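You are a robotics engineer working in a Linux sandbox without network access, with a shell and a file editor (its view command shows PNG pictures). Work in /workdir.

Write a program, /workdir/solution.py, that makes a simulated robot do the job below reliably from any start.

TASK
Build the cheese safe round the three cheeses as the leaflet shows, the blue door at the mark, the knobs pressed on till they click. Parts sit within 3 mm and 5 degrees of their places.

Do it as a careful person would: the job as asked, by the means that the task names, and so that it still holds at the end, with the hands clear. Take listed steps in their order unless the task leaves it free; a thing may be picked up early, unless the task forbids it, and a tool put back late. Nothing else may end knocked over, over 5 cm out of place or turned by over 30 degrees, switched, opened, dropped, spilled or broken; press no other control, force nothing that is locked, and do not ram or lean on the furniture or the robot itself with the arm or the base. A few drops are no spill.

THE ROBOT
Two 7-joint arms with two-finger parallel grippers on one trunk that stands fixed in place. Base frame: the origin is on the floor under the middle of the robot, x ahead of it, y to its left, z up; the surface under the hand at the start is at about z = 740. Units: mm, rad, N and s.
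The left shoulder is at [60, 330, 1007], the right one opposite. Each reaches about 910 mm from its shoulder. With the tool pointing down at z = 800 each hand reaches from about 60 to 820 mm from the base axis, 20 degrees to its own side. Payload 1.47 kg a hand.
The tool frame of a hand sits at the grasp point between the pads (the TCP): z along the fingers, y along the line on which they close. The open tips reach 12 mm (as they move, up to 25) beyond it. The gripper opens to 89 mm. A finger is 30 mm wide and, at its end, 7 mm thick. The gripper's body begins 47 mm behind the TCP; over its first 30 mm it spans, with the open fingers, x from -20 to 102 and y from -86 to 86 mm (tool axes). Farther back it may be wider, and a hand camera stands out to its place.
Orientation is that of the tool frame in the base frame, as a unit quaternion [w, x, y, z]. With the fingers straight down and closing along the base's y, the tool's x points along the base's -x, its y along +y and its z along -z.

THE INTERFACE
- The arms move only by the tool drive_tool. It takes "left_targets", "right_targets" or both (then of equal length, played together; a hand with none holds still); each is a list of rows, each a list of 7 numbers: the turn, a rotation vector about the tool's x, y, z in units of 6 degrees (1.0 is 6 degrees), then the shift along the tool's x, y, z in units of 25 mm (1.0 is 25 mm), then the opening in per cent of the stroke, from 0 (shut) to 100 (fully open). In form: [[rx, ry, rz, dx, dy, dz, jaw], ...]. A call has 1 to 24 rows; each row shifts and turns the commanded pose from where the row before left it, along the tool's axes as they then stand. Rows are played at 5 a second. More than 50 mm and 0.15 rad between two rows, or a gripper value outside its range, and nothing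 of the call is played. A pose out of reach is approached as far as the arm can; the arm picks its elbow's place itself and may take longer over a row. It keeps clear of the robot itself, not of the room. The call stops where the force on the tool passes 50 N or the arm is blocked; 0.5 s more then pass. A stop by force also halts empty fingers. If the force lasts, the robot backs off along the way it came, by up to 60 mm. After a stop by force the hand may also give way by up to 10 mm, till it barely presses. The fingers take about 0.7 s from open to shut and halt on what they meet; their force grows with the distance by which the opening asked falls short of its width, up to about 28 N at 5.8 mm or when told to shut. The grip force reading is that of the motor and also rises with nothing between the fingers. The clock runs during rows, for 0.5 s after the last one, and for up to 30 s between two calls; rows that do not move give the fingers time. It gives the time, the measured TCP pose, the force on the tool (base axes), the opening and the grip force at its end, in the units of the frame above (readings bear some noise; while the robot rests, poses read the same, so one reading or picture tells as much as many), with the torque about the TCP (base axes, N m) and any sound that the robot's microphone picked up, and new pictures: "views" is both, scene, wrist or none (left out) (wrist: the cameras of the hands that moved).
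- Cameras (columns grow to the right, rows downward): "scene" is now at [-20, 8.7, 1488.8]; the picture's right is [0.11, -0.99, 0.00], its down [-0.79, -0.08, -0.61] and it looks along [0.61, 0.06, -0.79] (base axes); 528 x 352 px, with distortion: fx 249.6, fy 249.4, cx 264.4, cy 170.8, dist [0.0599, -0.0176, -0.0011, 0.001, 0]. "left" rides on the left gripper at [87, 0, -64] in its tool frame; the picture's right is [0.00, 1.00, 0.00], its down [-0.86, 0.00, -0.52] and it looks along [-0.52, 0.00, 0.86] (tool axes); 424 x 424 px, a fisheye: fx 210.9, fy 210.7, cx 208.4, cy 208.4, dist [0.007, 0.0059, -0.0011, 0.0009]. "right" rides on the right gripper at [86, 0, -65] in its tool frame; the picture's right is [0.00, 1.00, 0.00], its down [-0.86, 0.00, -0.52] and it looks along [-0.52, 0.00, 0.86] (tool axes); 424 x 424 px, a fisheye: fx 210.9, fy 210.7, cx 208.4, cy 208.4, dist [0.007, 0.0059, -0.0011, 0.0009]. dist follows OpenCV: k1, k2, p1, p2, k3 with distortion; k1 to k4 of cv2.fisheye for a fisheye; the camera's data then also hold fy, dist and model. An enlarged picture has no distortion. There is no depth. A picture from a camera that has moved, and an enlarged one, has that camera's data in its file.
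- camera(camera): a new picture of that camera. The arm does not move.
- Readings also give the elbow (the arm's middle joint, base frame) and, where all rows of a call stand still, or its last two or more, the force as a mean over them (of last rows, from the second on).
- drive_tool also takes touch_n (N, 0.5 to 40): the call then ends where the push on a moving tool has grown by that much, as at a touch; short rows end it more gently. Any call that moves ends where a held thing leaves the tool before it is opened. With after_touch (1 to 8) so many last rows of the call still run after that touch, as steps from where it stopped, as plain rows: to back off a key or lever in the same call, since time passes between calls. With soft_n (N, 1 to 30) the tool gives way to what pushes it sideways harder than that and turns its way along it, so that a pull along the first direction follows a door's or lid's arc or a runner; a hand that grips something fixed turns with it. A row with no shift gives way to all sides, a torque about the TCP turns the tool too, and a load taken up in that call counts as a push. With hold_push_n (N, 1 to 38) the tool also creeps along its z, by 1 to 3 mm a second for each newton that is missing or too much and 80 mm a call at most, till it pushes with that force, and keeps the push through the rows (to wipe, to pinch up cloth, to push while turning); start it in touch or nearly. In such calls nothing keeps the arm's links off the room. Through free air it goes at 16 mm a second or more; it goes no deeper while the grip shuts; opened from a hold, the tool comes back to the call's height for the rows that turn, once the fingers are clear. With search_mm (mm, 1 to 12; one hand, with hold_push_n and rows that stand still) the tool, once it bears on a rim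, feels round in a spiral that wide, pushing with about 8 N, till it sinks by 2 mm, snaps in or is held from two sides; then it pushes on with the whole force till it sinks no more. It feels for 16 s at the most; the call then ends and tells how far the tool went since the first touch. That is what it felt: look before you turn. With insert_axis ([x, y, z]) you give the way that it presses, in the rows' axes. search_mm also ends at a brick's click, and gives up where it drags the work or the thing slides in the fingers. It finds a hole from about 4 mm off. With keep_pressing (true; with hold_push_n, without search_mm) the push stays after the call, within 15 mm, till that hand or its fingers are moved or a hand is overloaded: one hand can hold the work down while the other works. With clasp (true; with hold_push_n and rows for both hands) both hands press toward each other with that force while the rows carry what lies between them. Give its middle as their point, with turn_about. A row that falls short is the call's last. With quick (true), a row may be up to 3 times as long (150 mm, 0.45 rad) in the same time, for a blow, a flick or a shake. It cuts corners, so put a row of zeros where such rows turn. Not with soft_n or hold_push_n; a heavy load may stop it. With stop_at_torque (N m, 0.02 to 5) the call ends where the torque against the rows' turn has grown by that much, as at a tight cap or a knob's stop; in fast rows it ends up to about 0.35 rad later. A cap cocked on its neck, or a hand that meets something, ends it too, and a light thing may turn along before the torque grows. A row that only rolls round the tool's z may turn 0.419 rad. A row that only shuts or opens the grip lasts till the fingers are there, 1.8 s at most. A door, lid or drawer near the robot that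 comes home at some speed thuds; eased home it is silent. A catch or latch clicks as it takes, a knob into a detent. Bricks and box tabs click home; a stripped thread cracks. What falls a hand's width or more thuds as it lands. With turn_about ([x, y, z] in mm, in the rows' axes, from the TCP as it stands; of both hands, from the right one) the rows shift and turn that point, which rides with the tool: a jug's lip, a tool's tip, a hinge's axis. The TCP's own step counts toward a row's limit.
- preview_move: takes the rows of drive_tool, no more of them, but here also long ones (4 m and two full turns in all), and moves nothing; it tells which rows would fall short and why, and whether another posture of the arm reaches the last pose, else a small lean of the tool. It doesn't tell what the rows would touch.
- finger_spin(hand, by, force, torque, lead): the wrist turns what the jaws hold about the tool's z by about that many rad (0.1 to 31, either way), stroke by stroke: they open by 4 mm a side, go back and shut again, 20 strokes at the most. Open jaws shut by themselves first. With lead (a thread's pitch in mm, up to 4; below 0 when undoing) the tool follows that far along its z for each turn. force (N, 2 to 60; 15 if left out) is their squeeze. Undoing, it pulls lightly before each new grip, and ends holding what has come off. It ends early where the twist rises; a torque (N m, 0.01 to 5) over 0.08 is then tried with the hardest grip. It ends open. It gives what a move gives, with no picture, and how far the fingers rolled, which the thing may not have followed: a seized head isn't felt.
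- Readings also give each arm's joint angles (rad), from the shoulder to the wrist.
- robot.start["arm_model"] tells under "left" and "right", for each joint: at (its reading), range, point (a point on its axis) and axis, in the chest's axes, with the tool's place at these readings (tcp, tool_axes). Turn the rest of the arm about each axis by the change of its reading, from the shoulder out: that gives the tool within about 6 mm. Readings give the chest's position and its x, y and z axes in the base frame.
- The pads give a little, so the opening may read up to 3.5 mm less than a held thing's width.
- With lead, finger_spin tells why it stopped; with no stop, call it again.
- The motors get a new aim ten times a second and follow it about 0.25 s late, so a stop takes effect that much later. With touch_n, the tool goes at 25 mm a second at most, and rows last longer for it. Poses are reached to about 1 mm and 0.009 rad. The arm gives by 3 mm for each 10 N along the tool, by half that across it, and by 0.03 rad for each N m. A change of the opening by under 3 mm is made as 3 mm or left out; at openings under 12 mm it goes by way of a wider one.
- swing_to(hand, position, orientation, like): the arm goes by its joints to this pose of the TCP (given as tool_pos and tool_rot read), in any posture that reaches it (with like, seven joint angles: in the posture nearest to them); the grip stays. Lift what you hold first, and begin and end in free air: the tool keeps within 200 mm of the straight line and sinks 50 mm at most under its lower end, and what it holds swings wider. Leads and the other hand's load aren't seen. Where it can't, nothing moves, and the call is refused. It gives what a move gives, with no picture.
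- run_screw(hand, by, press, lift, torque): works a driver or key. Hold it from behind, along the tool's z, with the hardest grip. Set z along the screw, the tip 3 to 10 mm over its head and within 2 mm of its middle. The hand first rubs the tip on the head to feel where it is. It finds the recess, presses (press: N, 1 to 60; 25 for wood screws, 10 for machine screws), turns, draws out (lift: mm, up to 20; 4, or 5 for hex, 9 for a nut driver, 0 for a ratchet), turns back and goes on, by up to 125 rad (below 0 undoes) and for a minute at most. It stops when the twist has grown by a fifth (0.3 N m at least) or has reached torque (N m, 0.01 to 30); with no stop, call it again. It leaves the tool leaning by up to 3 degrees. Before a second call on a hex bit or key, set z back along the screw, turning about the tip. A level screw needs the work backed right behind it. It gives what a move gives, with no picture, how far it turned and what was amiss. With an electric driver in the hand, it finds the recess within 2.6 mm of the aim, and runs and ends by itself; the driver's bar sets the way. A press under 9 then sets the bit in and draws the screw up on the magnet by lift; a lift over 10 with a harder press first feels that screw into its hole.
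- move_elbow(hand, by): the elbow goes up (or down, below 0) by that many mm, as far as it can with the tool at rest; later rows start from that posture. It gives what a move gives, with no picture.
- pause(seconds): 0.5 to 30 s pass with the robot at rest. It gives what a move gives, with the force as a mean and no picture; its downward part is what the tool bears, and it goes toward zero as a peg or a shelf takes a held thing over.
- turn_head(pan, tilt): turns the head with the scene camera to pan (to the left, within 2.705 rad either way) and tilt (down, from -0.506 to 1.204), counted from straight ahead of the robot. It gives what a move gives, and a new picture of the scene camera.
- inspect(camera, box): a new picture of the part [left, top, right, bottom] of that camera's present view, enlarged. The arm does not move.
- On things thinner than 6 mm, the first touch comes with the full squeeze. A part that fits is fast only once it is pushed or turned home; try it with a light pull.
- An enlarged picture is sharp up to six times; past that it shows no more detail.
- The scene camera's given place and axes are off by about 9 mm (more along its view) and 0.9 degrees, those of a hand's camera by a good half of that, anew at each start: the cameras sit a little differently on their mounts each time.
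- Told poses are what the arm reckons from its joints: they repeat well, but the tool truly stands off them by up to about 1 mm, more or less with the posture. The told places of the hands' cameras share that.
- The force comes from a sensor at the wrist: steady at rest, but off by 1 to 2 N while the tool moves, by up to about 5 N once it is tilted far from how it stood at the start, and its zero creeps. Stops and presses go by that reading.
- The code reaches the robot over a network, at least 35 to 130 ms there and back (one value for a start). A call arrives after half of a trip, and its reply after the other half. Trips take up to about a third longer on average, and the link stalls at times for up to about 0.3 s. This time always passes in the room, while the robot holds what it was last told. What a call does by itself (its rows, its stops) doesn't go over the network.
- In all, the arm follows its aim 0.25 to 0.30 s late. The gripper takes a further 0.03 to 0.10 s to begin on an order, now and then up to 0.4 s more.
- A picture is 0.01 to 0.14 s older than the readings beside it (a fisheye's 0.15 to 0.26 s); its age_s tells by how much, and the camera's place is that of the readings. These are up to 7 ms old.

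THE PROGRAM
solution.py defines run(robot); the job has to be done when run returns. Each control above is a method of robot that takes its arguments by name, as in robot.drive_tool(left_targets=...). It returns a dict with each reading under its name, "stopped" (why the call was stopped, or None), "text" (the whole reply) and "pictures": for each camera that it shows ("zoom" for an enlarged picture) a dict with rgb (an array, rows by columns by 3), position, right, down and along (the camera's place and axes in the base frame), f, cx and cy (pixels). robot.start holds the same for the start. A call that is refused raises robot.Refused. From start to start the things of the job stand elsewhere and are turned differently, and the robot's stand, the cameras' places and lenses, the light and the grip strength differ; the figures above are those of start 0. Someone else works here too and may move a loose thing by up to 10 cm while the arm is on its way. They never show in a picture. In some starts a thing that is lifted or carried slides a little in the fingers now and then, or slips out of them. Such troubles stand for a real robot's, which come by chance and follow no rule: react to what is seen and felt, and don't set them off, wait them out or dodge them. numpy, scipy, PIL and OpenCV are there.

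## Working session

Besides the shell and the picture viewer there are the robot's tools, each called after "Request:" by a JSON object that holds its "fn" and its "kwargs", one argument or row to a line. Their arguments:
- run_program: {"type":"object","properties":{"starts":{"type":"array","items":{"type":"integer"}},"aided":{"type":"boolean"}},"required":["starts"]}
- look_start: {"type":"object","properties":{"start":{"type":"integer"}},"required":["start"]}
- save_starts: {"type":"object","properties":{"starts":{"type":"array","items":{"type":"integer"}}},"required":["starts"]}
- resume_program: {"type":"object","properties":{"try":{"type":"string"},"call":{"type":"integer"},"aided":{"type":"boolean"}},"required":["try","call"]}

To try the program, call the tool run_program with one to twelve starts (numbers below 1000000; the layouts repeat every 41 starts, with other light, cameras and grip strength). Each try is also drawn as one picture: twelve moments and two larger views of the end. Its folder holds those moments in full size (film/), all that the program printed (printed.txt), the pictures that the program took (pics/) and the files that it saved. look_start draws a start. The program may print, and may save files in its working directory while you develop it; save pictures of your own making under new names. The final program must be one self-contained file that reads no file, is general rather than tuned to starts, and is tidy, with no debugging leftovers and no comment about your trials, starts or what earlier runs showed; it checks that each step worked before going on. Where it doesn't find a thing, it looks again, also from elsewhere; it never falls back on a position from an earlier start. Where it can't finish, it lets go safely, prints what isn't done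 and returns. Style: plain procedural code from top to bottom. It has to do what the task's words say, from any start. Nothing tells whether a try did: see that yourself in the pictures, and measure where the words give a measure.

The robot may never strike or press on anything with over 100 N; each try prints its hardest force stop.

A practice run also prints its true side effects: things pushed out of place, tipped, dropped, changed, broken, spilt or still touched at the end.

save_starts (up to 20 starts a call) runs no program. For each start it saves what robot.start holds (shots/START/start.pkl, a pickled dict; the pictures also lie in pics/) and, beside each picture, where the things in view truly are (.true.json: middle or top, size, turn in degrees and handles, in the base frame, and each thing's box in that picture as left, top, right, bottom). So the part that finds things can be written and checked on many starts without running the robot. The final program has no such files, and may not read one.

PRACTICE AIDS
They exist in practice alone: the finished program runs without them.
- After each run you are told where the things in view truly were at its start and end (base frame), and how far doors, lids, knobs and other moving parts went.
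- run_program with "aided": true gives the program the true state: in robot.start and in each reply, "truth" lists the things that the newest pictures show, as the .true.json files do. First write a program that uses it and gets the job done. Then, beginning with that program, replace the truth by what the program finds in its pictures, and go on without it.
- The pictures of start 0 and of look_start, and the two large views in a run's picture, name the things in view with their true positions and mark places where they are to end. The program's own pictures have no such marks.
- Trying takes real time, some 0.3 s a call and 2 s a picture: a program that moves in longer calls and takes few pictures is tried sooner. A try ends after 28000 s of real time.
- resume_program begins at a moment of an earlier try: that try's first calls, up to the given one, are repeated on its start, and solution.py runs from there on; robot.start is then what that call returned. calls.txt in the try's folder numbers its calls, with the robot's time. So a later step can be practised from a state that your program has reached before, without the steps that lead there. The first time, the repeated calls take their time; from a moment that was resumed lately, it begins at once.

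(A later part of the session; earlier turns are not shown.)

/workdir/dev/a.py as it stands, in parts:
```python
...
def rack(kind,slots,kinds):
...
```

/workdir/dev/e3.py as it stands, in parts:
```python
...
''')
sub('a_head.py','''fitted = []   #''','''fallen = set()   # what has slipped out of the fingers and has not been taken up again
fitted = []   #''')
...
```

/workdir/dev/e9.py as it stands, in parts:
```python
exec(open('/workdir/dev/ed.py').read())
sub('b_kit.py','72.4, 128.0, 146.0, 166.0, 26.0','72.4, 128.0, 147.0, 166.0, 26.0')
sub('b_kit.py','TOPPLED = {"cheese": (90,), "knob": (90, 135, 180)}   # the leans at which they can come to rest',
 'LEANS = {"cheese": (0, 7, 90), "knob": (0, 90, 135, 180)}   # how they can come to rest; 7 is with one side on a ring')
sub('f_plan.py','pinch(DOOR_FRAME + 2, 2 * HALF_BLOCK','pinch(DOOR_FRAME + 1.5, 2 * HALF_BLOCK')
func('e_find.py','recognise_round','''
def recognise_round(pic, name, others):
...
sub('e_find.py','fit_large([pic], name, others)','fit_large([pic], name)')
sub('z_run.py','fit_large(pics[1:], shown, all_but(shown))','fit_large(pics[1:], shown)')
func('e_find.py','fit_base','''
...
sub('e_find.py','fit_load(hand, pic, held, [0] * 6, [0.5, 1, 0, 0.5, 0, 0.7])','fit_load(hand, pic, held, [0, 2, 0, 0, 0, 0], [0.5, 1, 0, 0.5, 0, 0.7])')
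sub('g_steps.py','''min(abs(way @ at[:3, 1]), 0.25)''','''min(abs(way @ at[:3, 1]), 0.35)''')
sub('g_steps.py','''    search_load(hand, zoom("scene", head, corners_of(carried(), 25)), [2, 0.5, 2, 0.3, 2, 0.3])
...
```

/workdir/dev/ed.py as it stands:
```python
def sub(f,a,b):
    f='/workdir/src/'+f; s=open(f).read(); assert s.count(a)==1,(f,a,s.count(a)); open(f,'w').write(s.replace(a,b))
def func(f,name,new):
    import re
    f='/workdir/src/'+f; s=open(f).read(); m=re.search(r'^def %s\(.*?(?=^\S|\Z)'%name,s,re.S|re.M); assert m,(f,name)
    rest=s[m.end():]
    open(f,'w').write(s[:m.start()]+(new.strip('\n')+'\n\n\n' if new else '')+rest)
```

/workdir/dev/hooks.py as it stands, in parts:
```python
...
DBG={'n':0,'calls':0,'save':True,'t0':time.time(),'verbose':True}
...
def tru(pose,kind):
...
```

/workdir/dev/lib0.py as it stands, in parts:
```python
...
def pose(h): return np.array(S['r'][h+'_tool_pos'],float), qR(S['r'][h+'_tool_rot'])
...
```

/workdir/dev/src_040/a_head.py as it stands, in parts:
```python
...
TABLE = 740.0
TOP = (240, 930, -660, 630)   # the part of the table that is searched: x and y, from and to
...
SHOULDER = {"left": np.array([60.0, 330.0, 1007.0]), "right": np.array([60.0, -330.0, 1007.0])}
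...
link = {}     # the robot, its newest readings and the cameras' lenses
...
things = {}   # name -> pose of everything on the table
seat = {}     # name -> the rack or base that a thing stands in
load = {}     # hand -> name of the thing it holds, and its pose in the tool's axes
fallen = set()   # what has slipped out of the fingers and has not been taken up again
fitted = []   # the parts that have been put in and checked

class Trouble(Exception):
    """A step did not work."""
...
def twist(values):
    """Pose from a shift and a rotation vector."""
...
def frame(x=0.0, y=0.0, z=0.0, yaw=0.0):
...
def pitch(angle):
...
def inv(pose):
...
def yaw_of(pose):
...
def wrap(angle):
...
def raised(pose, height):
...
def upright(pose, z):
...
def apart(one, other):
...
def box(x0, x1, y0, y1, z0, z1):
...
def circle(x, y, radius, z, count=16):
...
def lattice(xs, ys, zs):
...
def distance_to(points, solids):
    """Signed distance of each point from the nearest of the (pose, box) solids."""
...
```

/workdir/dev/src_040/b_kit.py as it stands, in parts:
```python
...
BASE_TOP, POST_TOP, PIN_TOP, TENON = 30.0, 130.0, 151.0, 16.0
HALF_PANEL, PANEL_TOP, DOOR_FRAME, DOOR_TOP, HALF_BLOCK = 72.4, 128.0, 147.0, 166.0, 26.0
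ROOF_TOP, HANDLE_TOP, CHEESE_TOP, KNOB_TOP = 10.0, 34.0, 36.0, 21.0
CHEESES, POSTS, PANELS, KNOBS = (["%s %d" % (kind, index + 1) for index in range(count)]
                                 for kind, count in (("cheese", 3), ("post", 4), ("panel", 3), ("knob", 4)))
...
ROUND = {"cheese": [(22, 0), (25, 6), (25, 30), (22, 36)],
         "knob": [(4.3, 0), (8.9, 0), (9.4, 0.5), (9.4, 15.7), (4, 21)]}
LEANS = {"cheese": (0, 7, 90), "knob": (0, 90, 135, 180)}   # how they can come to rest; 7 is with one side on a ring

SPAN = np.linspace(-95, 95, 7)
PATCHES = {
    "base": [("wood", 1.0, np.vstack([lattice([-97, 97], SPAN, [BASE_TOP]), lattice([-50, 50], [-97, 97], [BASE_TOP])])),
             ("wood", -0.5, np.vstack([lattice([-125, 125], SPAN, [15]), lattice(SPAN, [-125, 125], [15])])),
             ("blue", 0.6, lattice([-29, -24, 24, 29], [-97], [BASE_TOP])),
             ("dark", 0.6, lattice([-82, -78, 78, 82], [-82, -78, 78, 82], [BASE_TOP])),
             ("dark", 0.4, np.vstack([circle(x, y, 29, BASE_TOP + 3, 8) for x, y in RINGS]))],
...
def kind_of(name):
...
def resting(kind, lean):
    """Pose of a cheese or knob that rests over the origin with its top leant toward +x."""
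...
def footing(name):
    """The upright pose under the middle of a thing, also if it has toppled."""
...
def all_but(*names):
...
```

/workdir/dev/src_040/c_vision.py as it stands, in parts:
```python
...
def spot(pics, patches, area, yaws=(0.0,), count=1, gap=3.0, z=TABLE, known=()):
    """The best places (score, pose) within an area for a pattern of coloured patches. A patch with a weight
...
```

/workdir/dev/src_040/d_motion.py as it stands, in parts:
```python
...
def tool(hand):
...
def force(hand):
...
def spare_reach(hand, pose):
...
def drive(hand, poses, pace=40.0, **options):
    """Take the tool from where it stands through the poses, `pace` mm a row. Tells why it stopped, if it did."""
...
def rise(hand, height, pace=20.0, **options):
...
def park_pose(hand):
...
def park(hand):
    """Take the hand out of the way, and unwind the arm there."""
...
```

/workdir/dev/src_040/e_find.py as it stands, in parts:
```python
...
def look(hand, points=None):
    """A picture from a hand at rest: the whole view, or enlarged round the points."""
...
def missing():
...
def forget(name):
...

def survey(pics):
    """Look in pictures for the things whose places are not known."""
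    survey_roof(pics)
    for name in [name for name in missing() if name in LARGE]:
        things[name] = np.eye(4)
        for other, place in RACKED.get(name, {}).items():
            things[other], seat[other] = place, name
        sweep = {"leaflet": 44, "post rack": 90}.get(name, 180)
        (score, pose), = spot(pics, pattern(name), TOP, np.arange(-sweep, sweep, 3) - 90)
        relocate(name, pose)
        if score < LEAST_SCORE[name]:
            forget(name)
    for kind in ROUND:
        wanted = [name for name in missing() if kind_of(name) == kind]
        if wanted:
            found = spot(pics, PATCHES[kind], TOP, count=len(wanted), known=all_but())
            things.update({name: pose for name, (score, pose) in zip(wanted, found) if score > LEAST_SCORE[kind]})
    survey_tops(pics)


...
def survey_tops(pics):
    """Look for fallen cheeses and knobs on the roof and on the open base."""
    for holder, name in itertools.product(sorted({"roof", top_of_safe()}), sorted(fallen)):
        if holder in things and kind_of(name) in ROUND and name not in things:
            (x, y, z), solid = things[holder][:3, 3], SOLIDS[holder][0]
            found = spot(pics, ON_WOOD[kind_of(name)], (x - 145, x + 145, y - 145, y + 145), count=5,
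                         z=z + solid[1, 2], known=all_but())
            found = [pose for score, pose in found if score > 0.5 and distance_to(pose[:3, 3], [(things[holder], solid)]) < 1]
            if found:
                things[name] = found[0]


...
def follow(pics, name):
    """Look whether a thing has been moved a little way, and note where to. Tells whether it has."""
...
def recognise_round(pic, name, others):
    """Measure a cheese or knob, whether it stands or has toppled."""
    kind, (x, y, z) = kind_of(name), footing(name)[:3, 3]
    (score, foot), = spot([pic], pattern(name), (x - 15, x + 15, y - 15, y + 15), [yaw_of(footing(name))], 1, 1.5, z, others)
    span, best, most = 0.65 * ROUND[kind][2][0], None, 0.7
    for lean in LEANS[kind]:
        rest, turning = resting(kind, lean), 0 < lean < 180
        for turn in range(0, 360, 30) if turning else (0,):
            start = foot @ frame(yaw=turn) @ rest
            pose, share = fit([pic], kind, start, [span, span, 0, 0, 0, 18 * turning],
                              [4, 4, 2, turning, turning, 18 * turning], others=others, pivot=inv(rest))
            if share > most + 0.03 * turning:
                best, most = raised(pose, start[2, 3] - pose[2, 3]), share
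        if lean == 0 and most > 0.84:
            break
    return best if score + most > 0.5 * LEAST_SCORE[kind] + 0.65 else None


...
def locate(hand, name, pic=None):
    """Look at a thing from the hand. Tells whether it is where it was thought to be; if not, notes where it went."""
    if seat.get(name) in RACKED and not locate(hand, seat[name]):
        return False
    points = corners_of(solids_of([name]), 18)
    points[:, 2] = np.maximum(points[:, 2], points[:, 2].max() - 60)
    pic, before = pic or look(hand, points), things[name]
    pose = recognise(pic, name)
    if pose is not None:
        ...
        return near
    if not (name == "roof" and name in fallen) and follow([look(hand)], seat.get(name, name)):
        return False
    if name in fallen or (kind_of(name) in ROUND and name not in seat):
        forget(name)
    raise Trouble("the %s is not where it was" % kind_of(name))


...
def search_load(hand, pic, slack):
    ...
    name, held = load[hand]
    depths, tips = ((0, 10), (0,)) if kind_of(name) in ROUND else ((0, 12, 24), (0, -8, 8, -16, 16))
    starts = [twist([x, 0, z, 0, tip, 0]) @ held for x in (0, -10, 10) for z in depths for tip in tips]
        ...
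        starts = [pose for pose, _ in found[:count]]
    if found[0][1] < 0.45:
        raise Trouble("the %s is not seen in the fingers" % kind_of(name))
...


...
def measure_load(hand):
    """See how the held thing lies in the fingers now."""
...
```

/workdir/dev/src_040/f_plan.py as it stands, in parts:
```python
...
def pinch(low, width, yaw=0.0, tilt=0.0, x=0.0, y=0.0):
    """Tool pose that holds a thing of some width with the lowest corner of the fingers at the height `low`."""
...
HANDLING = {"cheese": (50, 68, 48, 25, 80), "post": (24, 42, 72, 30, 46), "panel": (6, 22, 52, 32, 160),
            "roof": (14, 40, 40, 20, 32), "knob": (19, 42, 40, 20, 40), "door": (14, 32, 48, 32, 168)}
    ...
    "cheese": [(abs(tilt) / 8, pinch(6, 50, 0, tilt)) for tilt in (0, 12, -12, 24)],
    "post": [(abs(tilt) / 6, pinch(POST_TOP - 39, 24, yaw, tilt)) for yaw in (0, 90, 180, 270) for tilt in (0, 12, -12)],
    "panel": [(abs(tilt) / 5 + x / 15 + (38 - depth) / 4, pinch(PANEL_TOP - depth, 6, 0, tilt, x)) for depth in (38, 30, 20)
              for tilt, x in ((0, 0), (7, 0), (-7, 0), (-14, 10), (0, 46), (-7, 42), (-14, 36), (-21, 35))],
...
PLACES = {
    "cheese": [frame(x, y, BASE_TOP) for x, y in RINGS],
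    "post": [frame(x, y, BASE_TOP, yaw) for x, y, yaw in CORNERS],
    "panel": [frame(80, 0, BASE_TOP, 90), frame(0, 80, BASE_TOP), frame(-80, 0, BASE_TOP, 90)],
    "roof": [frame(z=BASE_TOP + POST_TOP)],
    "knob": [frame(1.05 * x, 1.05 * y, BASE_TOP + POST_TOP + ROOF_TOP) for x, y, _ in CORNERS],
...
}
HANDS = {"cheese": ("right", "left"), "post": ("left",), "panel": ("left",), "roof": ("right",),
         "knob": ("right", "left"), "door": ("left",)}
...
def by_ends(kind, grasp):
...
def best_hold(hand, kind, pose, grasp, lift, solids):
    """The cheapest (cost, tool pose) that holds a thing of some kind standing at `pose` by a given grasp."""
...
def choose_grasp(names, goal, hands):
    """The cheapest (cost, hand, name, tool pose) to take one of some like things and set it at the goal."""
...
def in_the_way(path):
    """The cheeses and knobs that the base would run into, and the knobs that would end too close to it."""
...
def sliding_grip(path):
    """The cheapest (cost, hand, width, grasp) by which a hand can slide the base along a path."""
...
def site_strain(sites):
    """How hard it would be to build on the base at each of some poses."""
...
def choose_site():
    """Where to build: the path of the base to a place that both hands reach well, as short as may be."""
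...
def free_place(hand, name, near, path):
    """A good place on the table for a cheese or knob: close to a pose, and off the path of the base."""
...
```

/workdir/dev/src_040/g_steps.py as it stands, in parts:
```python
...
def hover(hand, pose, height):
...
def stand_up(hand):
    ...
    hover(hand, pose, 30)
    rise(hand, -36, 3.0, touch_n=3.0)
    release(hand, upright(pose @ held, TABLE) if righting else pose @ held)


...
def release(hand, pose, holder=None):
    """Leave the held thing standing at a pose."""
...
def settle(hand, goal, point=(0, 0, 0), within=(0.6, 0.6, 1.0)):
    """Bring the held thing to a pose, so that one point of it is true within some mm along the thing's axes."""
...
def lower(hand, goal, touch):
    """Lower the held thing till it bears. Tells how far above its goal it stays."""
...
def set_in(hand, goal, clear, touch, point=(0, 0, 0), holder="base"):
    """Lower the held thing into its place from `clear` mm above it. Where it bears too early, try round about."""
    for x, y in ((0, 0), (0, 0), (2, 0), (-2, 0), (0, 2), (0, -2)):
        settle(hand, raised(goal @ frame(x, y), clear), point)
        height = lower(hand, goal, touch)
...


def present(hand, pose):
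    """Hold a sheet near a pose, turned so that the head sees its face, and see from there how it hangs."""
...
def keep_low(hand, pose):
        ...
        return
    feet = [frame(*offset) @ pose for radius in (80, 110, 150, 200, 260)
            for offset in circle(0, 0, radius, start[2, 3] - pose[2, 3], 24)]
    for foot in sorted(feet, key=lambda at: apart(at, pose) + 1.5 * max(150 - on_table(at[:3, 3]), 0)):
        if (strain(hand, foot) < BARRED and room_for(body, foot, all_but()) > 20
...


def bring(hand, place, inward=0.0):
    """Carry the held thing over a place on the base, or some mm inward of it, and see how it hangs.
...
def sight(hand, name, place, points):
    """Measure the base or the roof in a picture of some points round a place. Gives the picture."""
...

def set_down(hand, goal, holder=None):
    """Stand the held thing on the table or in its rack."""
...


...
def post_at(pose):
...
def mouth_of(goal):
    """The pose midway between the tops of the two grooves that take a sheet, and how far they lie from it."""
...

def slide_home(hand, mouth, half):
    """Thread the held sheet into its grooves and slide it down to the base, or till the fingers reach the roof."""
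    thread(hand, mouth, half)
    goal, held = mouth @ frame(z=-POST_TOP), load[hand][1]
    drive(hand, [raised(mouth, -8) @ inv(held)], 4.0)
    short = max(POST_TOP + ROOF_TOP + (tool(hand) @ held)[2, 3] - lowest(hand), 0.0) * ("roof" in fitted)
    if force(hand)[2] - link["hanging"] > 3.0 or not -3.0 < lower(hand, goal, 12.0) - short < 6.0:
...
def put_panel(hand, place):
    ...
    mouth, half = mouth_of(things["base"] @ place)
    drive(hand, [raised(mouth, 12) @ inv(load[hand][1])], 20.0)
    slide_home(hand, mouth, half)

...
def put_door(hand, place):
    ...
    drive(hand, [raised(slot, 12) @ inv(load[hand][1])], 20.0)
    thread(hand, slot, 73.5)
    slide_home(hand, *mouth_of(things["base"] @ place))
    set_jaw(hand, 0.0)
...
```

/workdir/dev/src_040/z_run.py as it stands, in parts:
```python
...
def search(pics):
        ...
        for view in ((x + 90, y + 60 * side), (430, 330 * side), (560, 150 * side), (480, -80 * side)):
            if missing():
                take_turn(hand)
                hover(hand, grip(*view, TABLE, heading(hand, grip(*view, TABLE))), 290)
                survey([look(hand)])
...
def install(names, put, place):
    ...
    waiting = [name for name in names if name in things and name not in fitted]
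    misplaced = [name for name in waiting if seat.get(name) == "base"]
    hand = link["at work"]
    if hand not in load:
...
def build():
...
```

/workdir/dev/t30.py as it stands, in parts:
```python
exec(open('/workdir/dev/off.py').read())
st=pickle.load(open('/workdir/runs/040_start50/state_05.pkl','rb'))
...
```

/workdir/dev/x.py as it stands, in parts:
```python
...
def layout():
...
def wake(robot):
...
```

```bash
cd /workdir; cat > /tmp/e1.py <<'EOF'
import sys; sys.path.insert(0,'/workdir/dev')
from ed import *
# 1 posts
sub('f_plan.py','''    "post": [(abs(tilt) / 6, pinch(POST_TOP - 39, 24, yaw, tilt)) for yaw in (0, 90, 180, 270) for tilt in (0, 12, -12)],
''','''    "post": [(abs(tilt) / 6 + (39 - depth) / 3, pinch(POST_TOP - depth, 24, yaw, tilt))
             for depth in (39, 25) for yaw in (0, 90, 180, 270) for tilt in (0, 12, -12, 24, -24)],
''')
sub('f_plan.py','"post": ("left",),','"post": ("left", "right"),')
# 2 threading
func('g_steps.py','dip','''
def dip(hand, corner, depth):
    """Feel, step by step, whether a corner of the held sheet goes down freely by some mm. If it bears, it is
    taken back up. The farther it is from the grip, the lighter is the push that turns the sheet in the fingers."""
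    start = tool(hand)
    push, limit = min(1.5, 100 / apart(start, start @ load[hand][1] @ corner)), link["hanging"] + 2.5
    for step in range(depth):
        rise(hand, -1.0)
        if force(hand)[2] > limit:
            break
        if step == 0:
            limit = force(hand)[2] + push
    else:
        return True
    rise(hand, start[2, 3] - tool(hand)[2, 3])
    if force(hand)[2] - link["hanging"] > 2.5:
        raise Trouble("the %s hangs lower than it seemed" % kind_of(load[hand][0]))
    measure_load(hand)
    return False
''')
func('g_steps.py','thread','''
def thread(hand, mouth, half, depth):
    """Set the lower corners of the held sheet into their grooves, one after the other, each by a dip of some mm."""
    tip, clear = np.degrees(depth / (2 * HALF_PANEL)), 0.4 * depth
    side = max((-1, 1), key=lambda end: spare_reach(hand, mouth @ pitch(tip * end) @ inv(load[hand][1])))
    first, second = frame(side * HALF_PANEL), frame(-side * HALF_PANEL)
    for inset, across in ((2.3, 0), (3, 0.8), (3, -0.8), (3, 1.6), (3, -1.6), (3.8, 0)):
        corner = mouth @ frame(side * (half - inset), across, clear)
        settle(hand, corner @ pitch((tip + 0.5) * side) @ inv(first), first[:3, 3], (0.7, 0.35, 0.8))
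        if dip(hand, first, depth):
            break
    else:
        raise Trouble("the first corner does not find its groove")
    for nudge, swerve in ((0.8, 0), (2.0, 0), (1.5, 0.8), (1.5, -0.8), (1.5, 1.6), (1.5, -1.6), (3.0, 0)):
        corner = mouth @ frame(side * (half + nudge - 2 * HALF_PANEL), across + swerve, clear)
        settle(hand, corner @ twist([0, 0, 0, 0, tip * side, -side * swerve * 0.4]) @ inv(second), second[:3, 3], (0.5, 0.35, 0.8))
        if dip(hand, second, depth):
            return
    raise Trouble("the second corner does not find its groove")
''')
sub('g_steps.py','''    """Thread the held sheet into its grooves and slide it down to the base, or till the fingers reach the roof."""
    thread(hand, mouth, half)
    goal, held = mouth @ frame(z=-POST_TOP), load[hand][1]
    drive(hand, [raised(mouth, -8) @ inv(held)], 4.0)
''','''    """Thread the held sheet into its grooves and slide it down to the base, or till the fingers reach the roof."""
    thread(hand, mouth, half, depth)
    goal, held = mouth @ frame(z=-POST_TOP), load[hand][1]
    drive(hand, [raised(mouth, -depth - 3) @ inv(held)], 4.0)
''')
sub('g_steps.py','def slide_home(hand, mouth, half):','def slide_home(hand, mouth, half, depth):')
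sub('g_steps.py','''    drive(hand, [raised(mouth, 12) @ inv(load[hand][1])], 20.0)
    slide_home(hand, mouth, half)''','''    drive(hand, [raised(mouth, 14) @ inv(load[hand][1])], 20.0)
    slide_home(hand, mouth, half, 10)''')
sub('g_steps.py','''    thread(hand, slot, 73.5)
    slide_home(hand, *mouth_of(things["base"] @ place))''','''    thread(hand, slot, 73.5, 5)
    slide_home(hand, *mouth_of(things["base"] @ place), 5)''')
func('g_steps.py','set_down','''
def stand_on_table(hand, goal, height):
    """Lower the held thing from some height over a place on the table till it bears, and let go of it."""
    rise(hand, -height - 6.0, 3.0, touch_n=3.0)
    release(hand, goal)


def set_down(hand, goal, holder=None):
    """Stand the held thing on the table or in its rack."""
    name, held = load[hand]
    goal = best_hold(hand, kind_of(name), goal, inv(held), 40, all_but(holder))[1] @ held
    present(hand, raised(goal, 60))
    hover(hand, goal @ inv(load[hand][1]), 45)
    if holder is None:
        return stand_on_table(hand, goal, 45)
    measure_load(hand)
    if holder != "panel rack":
        return set_in(hand, goal, HANDLING[kind_of(name)][3], 4.0, holder=holder)
    thread(hand, raised(goal, 22), 73.5, 10)
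    lower(hand, goal, 8.0)
    return release(hand, goal, holder)
''')
sub('g_steps.py','''    rise(hand, -36, 3.0, touch_n=3.0)
    release(hand, upright(pose @ held, TABLE) if righting else pose @ held)''','''    stand_on_table(hand, upright(pose @ held, TABLE) if righting else pose @ held, 30)''')
sub('g_steps.py','''    for x, y in ((0, 0), (0, 0), (2, 0), (-2, 0), (0, 2), (0, -2)):
''','''    for x, y in [(0, 0), (0, 0), *circle(0, 0, 2.7, 0, 6)[[0, 2, 4, 1, 3, 5], :2]]:
''')
sub('e_find.py','((0, 12, 24), (0, -8, 8, -16, 16))','((0, 12, 24), range(-24, 25, 8))')
sub('e_find.py','    if found[0][1] < 0.45:','    if found[0][1] < (0.58 if pic["camera"] == "scene" else 0.45):')
# 3 knobs
sub('g_steps.py','''    feet = [frame(*offset) @ pose for radius in (80, 110, 150, 200, 260)
            for offset in circle(0, 0, radius, start[2, 3] - pose[2, 3], 24)]
''','''    feet = [frame(*(point - pose[:3, 3])) @ pose for radius in (150, 175, 200, 230, 270, 320)
            for point in circle(*things["base"][:2, 3], radius, start[2, 3], 36)]
''')
sub('a_head.py','''fitted = []   #''','''refuted = []  # places where a close look has found nothing
fitted = []   #''')
sub('e_find.py','''            found = spot(pics, PATCHES[kind], TOP, count=len(wanted), known=all_but())''','''            found = spot(pics, PATCHES[kind], TOP, count=len(wanted), known=accounted_for())''')
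sub('e_find.py','''def survey(pics):''','''def accounted_for():
    return all_but() + [(pose, box(-12, 12, -12, 12, 0, KNOB_TOP)) for pose in refuted]


def survey(pics):''')
sub('e_find.py','''                         z=z + solid[1, 2], known=all_but())
            found = [pose for score, pose in found if score > 0.5 and distance_to(pose[:3, 3], [(things[holder], solid)]) < 1]
''','''                         z=z + solid[1, 2], known=accounted_for())
            found = [pose for score, pose in found if score > 0.5 and np.abs((inv(things[holder]) @ pose)[:2, 3]).max() < 100]
''')
sub('e_find.py','''    if not (name == "roof" and name in fallen) and follow([look(hand)], seat.get(name, name)):
        return False
    if name in fallen or (kind_of(name) in ROUND and name not in seat):
        forget(name)
''','''    if name not in fallen and follow([look(hand)], seat.get(name, name)):
        return False
    if kind_of(name) in ROUND and name not in seat:
        refuted.append(footing(name))
    if name in fallen or (kind_of(name) in ROUND and name not in seat):
        forget(name)
''')
sub('z_run.py','''    if missing():
        raise Trouble("the %s is not seen"''','''    if missing():
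        refuted.clear()
        raise Trouble("the %s is not seen"''')
# 4 cheese
sub('b_kit.py','''LEANS = {"cheese": (0, 7, 90), "knob": (0, 90, 135, 180)}   # how they can come to rest; 7 is with one side on a ring
''','''RESTS = {"cheese": [(0, 0), (0, 5), (7, 0), (90, 0)],   # lean and lift; a cheese may rest on the wall of a ring
         "knob": [(0, 0), (90, 0), (135, 0), (180, 0)]}
''')
sub('e_find.py','''    for lean in LEANS[kind]:
        rest, turning = resting(kind, lean), 0 < lean < 180
''','''    for lean, lift in RESTS[kind]:
        if lift and not BASE_TOP - 1 < z - TABLE < BASE_TOP + 1:
            continue
        rest, turning = raised(resting(kind, lean), lift), 0 < lean < 180
''')
sub('z_run.py','''if seat.get(name) == "base"]
    hand = link''','''if seat.get(name) == "base" or name in fallen]
    hand = link''')
EOF
python /tmp/e1.py; dev/log.sh 040_start43 3 5 | grep -v "fit#" | cut -c1-220 | head -60; cat dev/x_inj.py
```

```text
## step 03 install cheese
 [91] grasp cost 2.6 right cheese 3 at [405. -78. 740.] tilt 0
 [96] follow cheese 3 True [405. -78.] -> [426. -15.]
 [96] grasp cost 2.0 right cheese 3 at [426. -15. 740.] tilt 0
 [102] set_jaw t=166.5 ['right', 0.0] -> pos [427.3 -12.4 768.6] F [0.6 0.3 0.1] w 48.7 g 27.9 
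@@ inject cheese travel 10 0 at [528. 100 850.] goal [528. 100 770.] base [520 131.]
!! [104] t=171.8 TROUBLE ('the cheese slipped out of the fingers',) in check_load < drive < travel < hover < bring < put_cheese
@@ truth cheese [([511, 83, 793], 0), ([470, -286, 758], 0), ([420, -363, 758], 0)]
@@ found [('cheese 3', [528.0, 100.0, 770.0])]
 [116] grasp cost 6.8 right cheese 3 at [528.01 100.29 770.] tilt 0
 [121] follow base False [519.94 130.74] -> [519.94 130.74]
!! [121] t=198.1 TROUBLE ('the cheese is not where it was',) in locate < pick_up < install < persist < persist < build
@@ found [('cheese 3', [510.0, 85.0, 770.0])]
 [130] grasp cost 3.2 right cheese 1 at [417. -360 740.] tilt 0
 [136] set_jaw t=227.3 ['right', 0.0] -> pos [420.5 -362.8 768.8] F [0.8 -0.3 -0.5] w 49.3 g 27.2 
 [140] hand#193 cheese 1 slid [-0.4 -0.41 -0.04 0.05 0 -0.06] merit 0.84 truth-belief [1.37 -0.75 0.57]
 [150] settle t=242.8 ['right'] -> pos [529.7 100.7 809.5] F [1.4 0.8 18.] w 49.3 g 26.7 miss [-0.03 1.11 -1.72] rot [-1.49 -0.82 0.01]
 [151] lower t=243.8 ['right', 4.0] -> 10.42 pos [529.6 100.4 809.2] F [1.4 0 -0.2] w 49.3 g 27.1 
 [154] hand#197 cheese 1 slid [6.27 -0.59 3.18 0.49 0 0.05] merit 0.47 truth-belief [3.05 0.8 3.96]
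 [155] settle t=247.2 ['right'] -> pos [525.5 96.2 811.2] F [0.9 0.1 -1.1] w 49.3 g 27.3 miss [-0.09 0.31 -0.27] rot [0.01 -0.28 -0.15]
 [156] lower t=248.3 ['right', 4.0] -> 7.47 pos [525.7 96.3 809.4] F [0.7 -0.4 0.1] w 49.3 g 27.3 
 [159] hand#198 cheese 1 slid [0.93 1.1 -2.93 0.08 0 -0.02] merit 0.47 truth-belief [1.65 0.43 0.58]
 [167] settle t=257.2 ['right'] -> pos [523.3 98.1 808.8] F [1. 0.8 11.7] w 49.3 g 26.9 miss [-0.04 0.33 -0.88] rot [-0.65 -0.32 -0.12]
 [168] lower t=258.3 ['right', 4.0] -> 10.08 pos [523.2 98. 809.] F [0.1 -0.3 1.] w 49.3 g 27.0 
 [171] hand#199 cheese 1 slid [0.37 0.03 0.15 -0.04 0 -0.11] merit 0.52 truth-belief [0.83 0.76 1.06]
 [179] settle t=267.1 ['right'] -> pos [523.6 93.9 809.1] F [1.5 0.6 11.4] w 49.3 g 26.9 miss [-0.12 -0.06 -1.06] rot [-0.77 -0.41 -0.01]
 [180] lower t=268.1 ['right', 4.0] -> 10.28 pos [522.8 92.7 809.4] F [1. -0.9 1.8] w 49.3 g 26.7 
 [183] hand#200 cheese 1 slid [-0.13 0.24 -0.05 0.4 0 -0.03] merit 0.48 truth-belief [0.88 0.54 0.97]
 [189] settle t=275.4 ['right'] -> pos [521.8 96. 809.] F [0.4 0 7.5] w 49.3 g 27.0 miss [-0.26 0.49 -0.96] rot [-0.29 -0.26 0.02]
 [190] lower t=276.5 ['right', 4.0] -> 10.06 pos [520.8 95.1 809.1] F [1.3 0.3 0.4] w 49.3 g 26.7 
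 [193] hand#201 cheese 1 slid [-0.05 0.01 0.01 0.21 0 0.07] merit 0.50 truth-belief [1.47 0.65 1.43]
 [201] settle t=285.2 ['right'] -> pos [525.8 97. 809.1] F [0.2 0.8 9.6] w 49.3 g 27.2 miss [-0.36 0.68 -1.09] rot [-0.51 -0.59 0.21]
 [202] lower t=286.3 ['right', 4.0] -> 10.29 pos [525.7 96.8 809.3] F [0.8 -0.3 0.9] w 49.3 g 27.4 
!! [205] t=288.1 TROUBLE ('the cheese is not seen in the fingers',) in search_load < search_load < measure_load < measure_load < set_in < put_cheese
 [205] hand#202 cheese 1 slid [0 0 0 0 0 0.] merit 0.44 truth-belief [1.15 0.4 0.92]
 [208] hand#203 cheese 1 slid [-1.43 -0.68 2.98 -0.16 0 0.02] merit 0.52 truth-belief [2.77 1.09 3.41]
 [211] settle t=294.8 ['right'] -> pos [524.6 96.4 810.5] F [1.4 -0.1 -1.6] w 49.3 g 26.6 miss [0.03 -0.42 0.59] rot [0.04 -0.03 -0.33]
 [212] lower t=295.9 ['right', 4.0] -> 7.31 pos [525. 96.6 809.4] F [1.4 0.4 -0.9] w 49.3 g 27.1 
!! [215] t=297.7 TROUBLE ('the cheese is not seen in the fingers',) in search_load < search_load < measure_load < measure_load < set_in < put_cheese
 [215] hand#207 cheese 1 slid [0 0 0 0 0 -0.] merit 0.43 truth-belief [3.04 1.63 3.89]
 [218] hand#208 cheese 1 slid [0.39 -0.35 -0.02 0.15 0 0.03] merit 0.41 truth-belief [1.67 1.38 4.06]
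 [220] settle t=305.8 ['right'] -> pos [609.9 -41.5 797.] F [1.1 0 -1.5] w 49.3 g 27.1 miss [0.58 -0.04 0.06] rot [-0.19 -0.09 0.01]
 [221] lower t=307.7 ['right', 4.0] -> 7.14 pos [610.3 -41. 779.2] F [2. 0.4 -0.4] w 49.3 g 27.0 
 [224] hand#209 cheese 1 slid [-0.09 0.11 -0.03 -0.05 0 -0.05] merit 0.56 truth-belief [2.24 1.14 3.84]
 [225] settle t=311.4 ['right'] -> pos [609.7 -40.7 796.9] F [1.2 -0.1 -0.9] w 49.3 g 27.1 miss [-0.04 0.11 0.14] rot [-0.1 -0.05 -0.04]
 [226] lower t=313.3 ['right', 4.0] -> 7.37 pos [610.3 -40.7 779.4] F [1.3 0.5 -0.5] w 49.3 g 27.5 
 [229] hand#210 cheese 1 slid [-0.06 -0.07 0.2 -0.21 0 -0.11] merit 0.56 truth-belief [2.07 0.96 4.23]
 [230] settle t=317.7 ['right'] -> pos [609. -39.5 797.2] F [1.1 0.3 -1.2] w 49.3 g 26.7 miss [0.51 -0.12 0.05] rot [0.15 -0.1 0.06]
 [231] lower t=319.6 ['right', 4.0] -> 7.15 pos [609.9 -39. 779.4] F [1.5 0.3 -0.5] w 49.3 g 27.3 
 [234] hand#211 cheese 1 slid [0.23 -0.14 -0.5 0 0 -0.1] merit 0.57 truth-belief [2.61 1.09 4.16]
 [235] settle t=323.4 ['right'] -> pos [611.2 -42.4 797.4] F [1.3 0.2 -1.2] w 49.3 g 27.1 miss [-0.13 0.46 -0.64] rot [0.15 -0.09 0.16]
 [236] lower t=325.3 ['right', 4.0] -> 7.74 pos [610.5 -42.9 779.5] F [1.4 0.3 -0.8] w 49.3 g 27.2 
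 [239] hand#212 cheese 1 slid [-0.25 0.16 -0.2 -0.28 0 -0.03] merit 0.57 truth-belief [2.45 1.11 3.16]
 [240] settle t=328.9 ['right'] -> pos [608.3 -41.4 796.8] F [1.3 0.5 -1.1] w 49.3 g 27.0 miss [-0.06 0.39 -0.24] rot [0.01 0.15 0.19]
 [241] lower t=330.8 ['right', 4.0] -> 7.54 pos [608.1 -41.2 779.1] F [1.4 0.7 -0.7] w 49.3 g 26.7 
 [244] hand#213 cheese 1 slid [0.15 0.02 0.18 -0.02 0 -0.03] merit 0.58 truth-belief [2.14 1.5 3.54]
 [248] settle t=336.7 ['right'] -> pos [611.6 -39.5 796.9] F [0.9 0.3 -1.3] w 49.3 g 27.1 miss [-0.06 0.37 -0.16] rot [-0.01 0.17 -0.2]
 [249] lower t=338.6 ['right', 4.0] -> 7.66 pos [611.6 -39.2 779.4] F [1.3 0.4 -0.1] w 49.3 g 26.7 
 [252] hand#214 cheese 1 slid [-0.2 -0.22 0.29 -0.07 0 -0.06] merit 0.59 truth-belief [2.38 1.28 4.34]
!! [252] t=340.6 TROUBLE ('the cheese does not go into its place',) in set_in < set_down < clear_hand < look_again < look_again < persist
K=lambda w,d,h:('knob',w,d,h); R=lambda w,d,h=0:('roof',w,d,h); C=lambda w,d,h=0:('cheese',w,d,h)
PLANS={1:[R('travel',8),K('travel',400,150),K('travel',30,150)],
 2:[C('travel',10),R('travel',30),K('settle',9,0),K('travel',400,190)],
 3:[R('travel',55),K('travel',8,150),K('travel',60,150)],
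 5:[C('travel',50),R('travel',90),K('travel',400,100),K('lower',9,0)],
 10:[R('travel',130),K('travel',45,150),K('travel',400,190)],
 16:[R('travel',190,150),K('travel',400,190),K('travel',20,150)],
 18:[C('travel',200),R('settle',8),K('travel',400,190),K('travel',8,150)],
 19:[K('travel',70,150),K('settle',9,0),K('travel',400,190)]}
```

```bash
cd /workdir; cat > /tmp/e2.py <<'EOF'
import sys; sys.path.insert(0,'/workdir/dev')
from ed import *
func('z_run.py','run','''
def abandon():
    """Leave what is held on a free part of the table, whichever way it hangs, and take the hand away."""
    hand = link["at work"]
    if hand in load:
        name, held = load[hand]
        place = free_place(hand, name, tool(hand), [things["base"]])
        pose = frame(*(place - tool(hand) @ held)[:3, 3]) @ tool(hand)
        hover(hand, pose, 90)
        stand_on_table(hand, pose @ held, 90)
    park(hand)


def run(robot):
    wake(robot)
    try:
        build()
    except Trouble as trouble:
        left = [name for name in CHEESES + POSTS + PANELS + ["roof"] + KNOBS + ["door"] if name not in fitted]
        print("Stopped because %s. Not done: %s." % (trouble, ", ".join(left)))
    for finish in (clear_hand, abandon):
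        try:
            return finish()
        except Trouble as trouble:
            print("The hand is not yet clear: %s." % trouble)
''')
EOF
python /tmp/e2.py
cat > dev/p2.py <<'EOF'
# offline planner over known layouts, optionally perturbed; reports any part without a grasp
exec(open('/workdir/dev/off.py').read())
link['now']={}; link['at work']='right'
def parkall():
  for h in SHOULDER:
    P=park_pose(h); link['now'][h+'_tool_pos']=P[:3,3]; link['now'][h+'_tool_rot']=np.roll(Rotation.from_matrix(P[:3,:3]).as_quat(),1); link['now'][h+'_gripper_width']=88
parkall()
L=pickle.load(open('/workdir/dev/layouts.pkl','rb'))
def desc(c,h,n,pose):
    if h is None: return 'NONE'
    g=inv(things[n])@pose
    return f"{c:.0f}"+(h[0] if h not in HANDS[kind_of(n)][:1] else '')+('E' if by_ends(n,g) else '')+('X' if kind_of(n)=='panel' and abs(g[0,3])>20 else '')
def plan(tag):
    link['at work']='right'; t=time.time()
    b=things['base']; path=choose_site(); t=time.time()-t; site=path[-1]; bl=in_the_way(path)
    g=sliding_grip(path) if len(path)>1 else (0,None,None)
    out=f"{tag} site {site[:2,3].round()} yaw {yaw_of(site):.0f} turn {wrap(yaw_of(site)-yaw_of(b)):.0f} strain {site_strain(site[None])[0]:.1f} slide {g[0]:.1f} {g[1]} {g[2]} blk {len(bl)} {t:.0f}s |"
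    for n in bl: things[n]=free_place('right',n,things[n],path)
    things['base']=site
    for names in (CHEESES,POSTS,PANELS,['roof'],KNOBS,['door']):
        kind=kind_of(names[0]); todo=list(names); out+=' '+kind[:2]+':'
        for p in sorted(PLACES[kind],key=lambda place:-apart(site@place,frame(*SHOULDER['left']))):
            if kind=='post':
                keepp={n:things[n] for n in todo}; rs=[]
                for q in (0,90,180,270):
                    for n in todo: things[n]=keepp[n]@frame(yaw=q)
                    r=choose_grasp(todo,site@p,HANDS[kind]); rs.append((r[0],desc(*r),r))
                things.update(keepp); _,d,r=max(rs,key=lambda x:x[0]); out+=' '+d
            else:
                r=choose_grasp(todo,site@p,HANDS[kind]); out+=' '+desc(*r)
            n=r[2] or todo[0]; todo.remove(n); things[n]=site@p; seat[n]='base'; fitted.append(n); link['at work']=r[1] or link['at work']
    print(out,flush=True)
if __name__=='__main__':
  for s in (map(int,sys.argv[1:]) if sys.argv[1:] else sorted(L)):
    things.clear(); seat.clear(); fitted.clear(); things.update(L[s][0]); seat.update(L[s][1]); link['edge']=L[s][2]
    plan(s)
EOF
(python dev/p2.py 0 1 2 3 4 5 6 7 8 9 > /tmp/p2a.txt 2>&1 &  python dev/p2.py 10 11 12 13 14 15 16 17 18 19 > /tmp/p2b.txt 2>&1; wait); cat /tmp/p2a.txt /tmp/p2b.txt
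```

```text
0 site [530. -70.] yaw 90 turn -15 strain 12.9 slide 2.1 right 7 blk 4 1s | ch: 3 4 4 po: 4r 5r 5 3 pa: 8 5 14X ro: 6 kn: 5 5 6 7 do: 12
1 site [550.  90.] yaw -172 turn 0 strain 1.3 slide 0.0 right 27 blk 2 3s | ch: 3 5 4 po: 6r 4 2 2 pa: 4 4 12X ro: 4 kn: 8 8l 7l 8 do: 4
2 site [520. 130.] yaw -165 turn 13 strain 1.2 slide 0.6 right 27 blk 3 7s | ch: 3 5 4 po: 4 2 3 3 pa: 4 4 13X ro: 5 kn: 8 8l 7l 8l do: 2
3 site [490. -10.] yaw -98 turn 0 strain 1.0 slide 0.0 right 27 blk 2 6s | ch: 4 4 4 po: 5 2 2 2 pa: 4 4 12X ro: 5 kn: 5 6 7 7 do: 5
4 site [580.   0.] yaw -180 turn -98 strain 30.7 slide 2.2 left 27 blk 4 1s | ch: 3 4 4 po: 5r 5 3 3 pa: 12 7 15X ro: 7 kn: 5 9 5 5 do: 23E
5 site [480. -30.] yaw -180 turn -2 strain 1.0 slide 0.0 right 27 blk 4 2s | ch: 3 3 4 po: 4r 4r 5 2 pa: 5 5 13X ro: 5 kn: 5 5 5 6 do: 5
6 site [530.  60.] yaw 172 turn 0 strain 3.9 slide 0.0 right 27 blk 4 4s | ch: 3 4 5 po: 5 3 3 2 pa: 4 5 13X ro: 5 kn: 5 9l 7 6 do: 7
7 site [540.  70.] yaw -90 turn 49 strain 19.3 slide 1.8 right 27 blk 4 5s | ch: 3 4 4 po: 5 3 3 2 pa: 5 5 15X ro: 5 kn: 5 9l 7l 7 do: 23E
8 site [540.  60.] yaw -175 turn 0 strain 2.3 slide 0.0 right 27 blk 4 8s | ch: 3 4 4 po: 5 2 2 2 pa: 4 5 13X ro: 4 kn: 5 9l 7 5 do: 6
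9 site [600.  10.] yaw 75 turn 34 strain 22.1 slide 2.9 right 7 blk 4 2s | ch: 4 5 4 po: 9r 7 3 3 pa: 6 5 14X ro: 5 kn: 5 10 6 7 do: 24E
10 site [512.  94.] yaw 88 turn 0 strain 1.5 slide 0.0 None None blk 3 2s | ch: 3 3 4 po: 5 2 2 2 pa: 4 4 12X ro: 5 kn: 6 8l 7l 8 do: 4
11 site [480. -40.] yaw -180 turn -9 strain 5.0 slide 0.0 right 27 blk 5 2s | ch: 3 4 4 po: 5 3 3 3 pa: 5 5 13X ro: 4 kn: 5 5 5 5 do: 8
12 site [530.  60.] yaw -180 turn -9 strain 8.5 slide 2.0 left 27 blk 4 3s | ch: 4 4 4 po: 4 3 3 3 pa: 4 5 14X ro: 7 kn: 5 9 6 6 do: 10
13 site [500.   0.] yaw -94 turn 0 strain 1.9 slide 0.1 right 27 blk 5 3s | ch: 3 4 4 po: 5 3 3 2 pa: 5 5 13X ro: 5 kn: 5 6 5 5 do: 6
14 site [500. -10.] yaw -86 turn 0 strain 6.3 slide 0.0 right 27 blk 4 2s | ch: 3 3 4 po: 4r 5 3 2 pa: 5 5 13X ro: 5 kn: 5 6 5 6 do: 11
15 site [530.  30.] yaw -78 turn 0 strain 1.5 slide 0.0 right 27 blk 4 4s | ch: 3 3 4 po: 5 3 3 2 pa: 5 5 12X ro: 4 kn: 5 7 5 6 do: 5
16 site [500.  94.] yaw 97 turn 0 strain 1.4 slide 0.0 None None blk 3 2s | ch: 3 4 4 po: 4 2 2 2 pa: 4 4 12X ro: 5 kn: 5 8l 7l 7l do: 2
17 site [480. -30.] yaw -180 turn -9 strain 1.0 slide 0.0 right 27 blk 3 3s | ch: 3 4 4 po: 4 3 2 2 pa: 4 5 13X ro: 4 kn: 5 5 7 7 do: 4
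18 site [540.  50.] yaw -79 turn 0 strain 1.1 slide 0.0 right 27 blk 2 4s | ch: 3 3 4 po: 5 2 3 2 pa: 5 5 12X ro: 5 kn: 6 8l 6l 7l do: 3
19 site [510.  20.] yaw -6 turn 0 strain 1.4 slide 0.0 right 27 blk 2 4s | ch: 3 4 4 po: 4 2 2 2 pa: 4 5 13X ro: 5 kn: 5 7l 6l 7l do: 2
```

```bash
cd /workdir; cat dev/inject.py; cat dev/log.sh
```

```text
# ---- drop injection (dev only)
PLAN=[]
def layout():
    L=pickle.load(open('/workdir/dev/layouts.pkl','rb')); b=[t for t in link['robot'].start['truth'] if 'base' in t['name']][0]
    return min(L,key=lambda s:np.linalg.norm(L[s][0]['base'][:2,3]-b['centre'][:2])+abs(wrap(yaw_of(L[s][0]['base'])-b['yaw'])))
def truths(kind):
    r=_call2("turn_head",pan=0.0,tilt=0.85)
    return [(np.round(t['centre']).astype(int).tolist(),t['tilt']) for t in r.get('truth',[]) if kind in t['name'] and (kind!='cheese' or 'round' in t['name'])]
_call2=call
def call(command,**a):
    hand=link['at work']; key=hand+'_targets'
    if command=='drive_tool' and PLAN and hand in load and key in a and kind_of(load[hand][0])==PLAN[0][0]:
        kind,where,dist,height=PLAN[0]; names=[f.name for f in traceback.extract_stack()]
        if where in names and any(n.startswith('put_') for n in names):
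            p=tool(hand); goal=link['bound for'][0]; rows=a[key]
            for i,r in enumerate(rows):
                p=p@twist(np.r_[np.array(r[3:6])*25,np.array(r[:3])*6]); q=p@load[hand][1]
                if apart(q,goal)<dist and q[2,3]>TABLE+height:
                    PLAN.pop(0); wide=(opening(hand)+9)/STROKE*100
                    a=dict(a); a.pop('touch_n',None); (i>15 and _call2(command,**{key:rows[:i]})); a[key]=rows[:i]*(i<=15)+[r[:6]+[wide]]+[[0]*6+[wide]]*2+[[0]*6+[r[6]]]*4
                    print('@@ inject',kind,where,dist,height,'at',q[:3,3].round(),'goal',goal[:3,3].round(),'base',things['base'][:2,3].round())
                    DBG['dropped']=kind; break
    return _call2(command,**a)
_la=look_again
def look_again():
    k=DBG.pop('dropped',None)
    if k: clear_hand(); print('@@ truth',k,truths(k))
    _la(); print('@@ found',[(n,things[n][:3,3].round().tolist()) for n in sorted(fallen) if n in things])
_wake=wake
def wake(robot):
    _wake(robot); PLAN[:]=PLANS.get(layout(),[]); print('@@ layout',layout(),PLAN)
#!/bin/bash
# log.sh RUN from to  (steps)
r=$(ls -d /workdir/runs/$1*|head -1)
awk -v a="## step $(printf %02d $2)" -v b="## step $(printf %02d $(($3+1)))" 'index($0,a)==1{p=1} index($0,b)==1{p=0} p' $r/printed.txt | grep -v '^\.\.\.\.' | sed -E 's/ +/ /g; s/\[ /[/g; s/ \]/]/g; s/-0\. /0 /g; s/0\. /0 /g' | cut -c1-${W:-170}
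```

```bash
cd /workdir; cat > dev/x_thr.py <<'EOF'
K=lambda w,d,h:('knob',w,d,h); R=lambda w,d,h=0:('roof',w,d,h); C=lambda w,d,h=0:('cheese',w,d,h)
PLANS={2:[C('travel',10),R('travel',30),K('settle',9,0),K('travel',400,190)],
 5:[C('travel',50),K('travel',400,100),K('lower',9,0)],
 10:[K('travel',45,150),K('travel',400,190)]}
STRESS={7:0,1:3,3:6,11:9,12:1}
OFFS=[(2,0,3.5),(-2,0,3.5),(0,1.3,0),(2,-1.2,-3),(-2,1.2,-3),(0,-1.4,3),(-2.5,0,0),(2.5,0,0),(-1,1.0,2),(1,0,-3.5),(0,2,0),(-2,-1,2)]
_pp=put_panel
def put_panel(hand,place):
    lay=layout()
    if lay in STRESS and not DBG.get(('st',len(fitted))):
        DBG['st',len(fitted)]=1
        for k in range(4 if len(fitted)==9 else 1):
            off=OFFS[STRESS[lay]%len(OFFS)]; STRESS[lay]+=1
            pl=bring(hand,place,45.0)
            pic=sight(hand,"base",pl,lattice([-105,105],[-25,25],[0,POST_TOP]))
            for side in(-80,80): locate(hand,post_at(things["base"]@pl@frame(side)),pic)
            mouth,half=mouth_of(things["base"]@pl); name,held=load[hand]
            print('@@ before',tru(tool(hand)@held,'panel'),'grip x',round(inv(held)[0,3]))
            load[hand]=name,held@frame(*off)
            drive(hand,[raised(mouth,14)@inv(load[hand][1])],20.0); c0=DBG['calls']
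            try:
                thread(hand,mouth,half,10); drive(hand,[raised(mouth,-13)@inv(load[hand][1])],4.0)
                f1=force(hand)[2]-link['hanging']; rise(hand,-20,4.0,touch_n=4.0); f2=force(hand)[2]-link['hanging']; res='ok'
            except Trouble as e: res=str(e); f1=f2=0
            look(hand)
            print('@@ trial',off,res,'calls',DBG['calls']-c0,'F',round(f1,1),round(f2,1),tru(tool(hand)@held,'panel'))
            rise(hand,mouth[2,3]+30-(tool(hand)@held)[2,3],6.0); load[hand]=name,held
    _pp(hand,place)
EOF
cat dev/inject.py dev/x_thr.py > dev/x.py; dev/build.sh dev/x.py; rm -rf dev/src_041; cp -r src dev/src_041
```

```text
2045 solution.py
```

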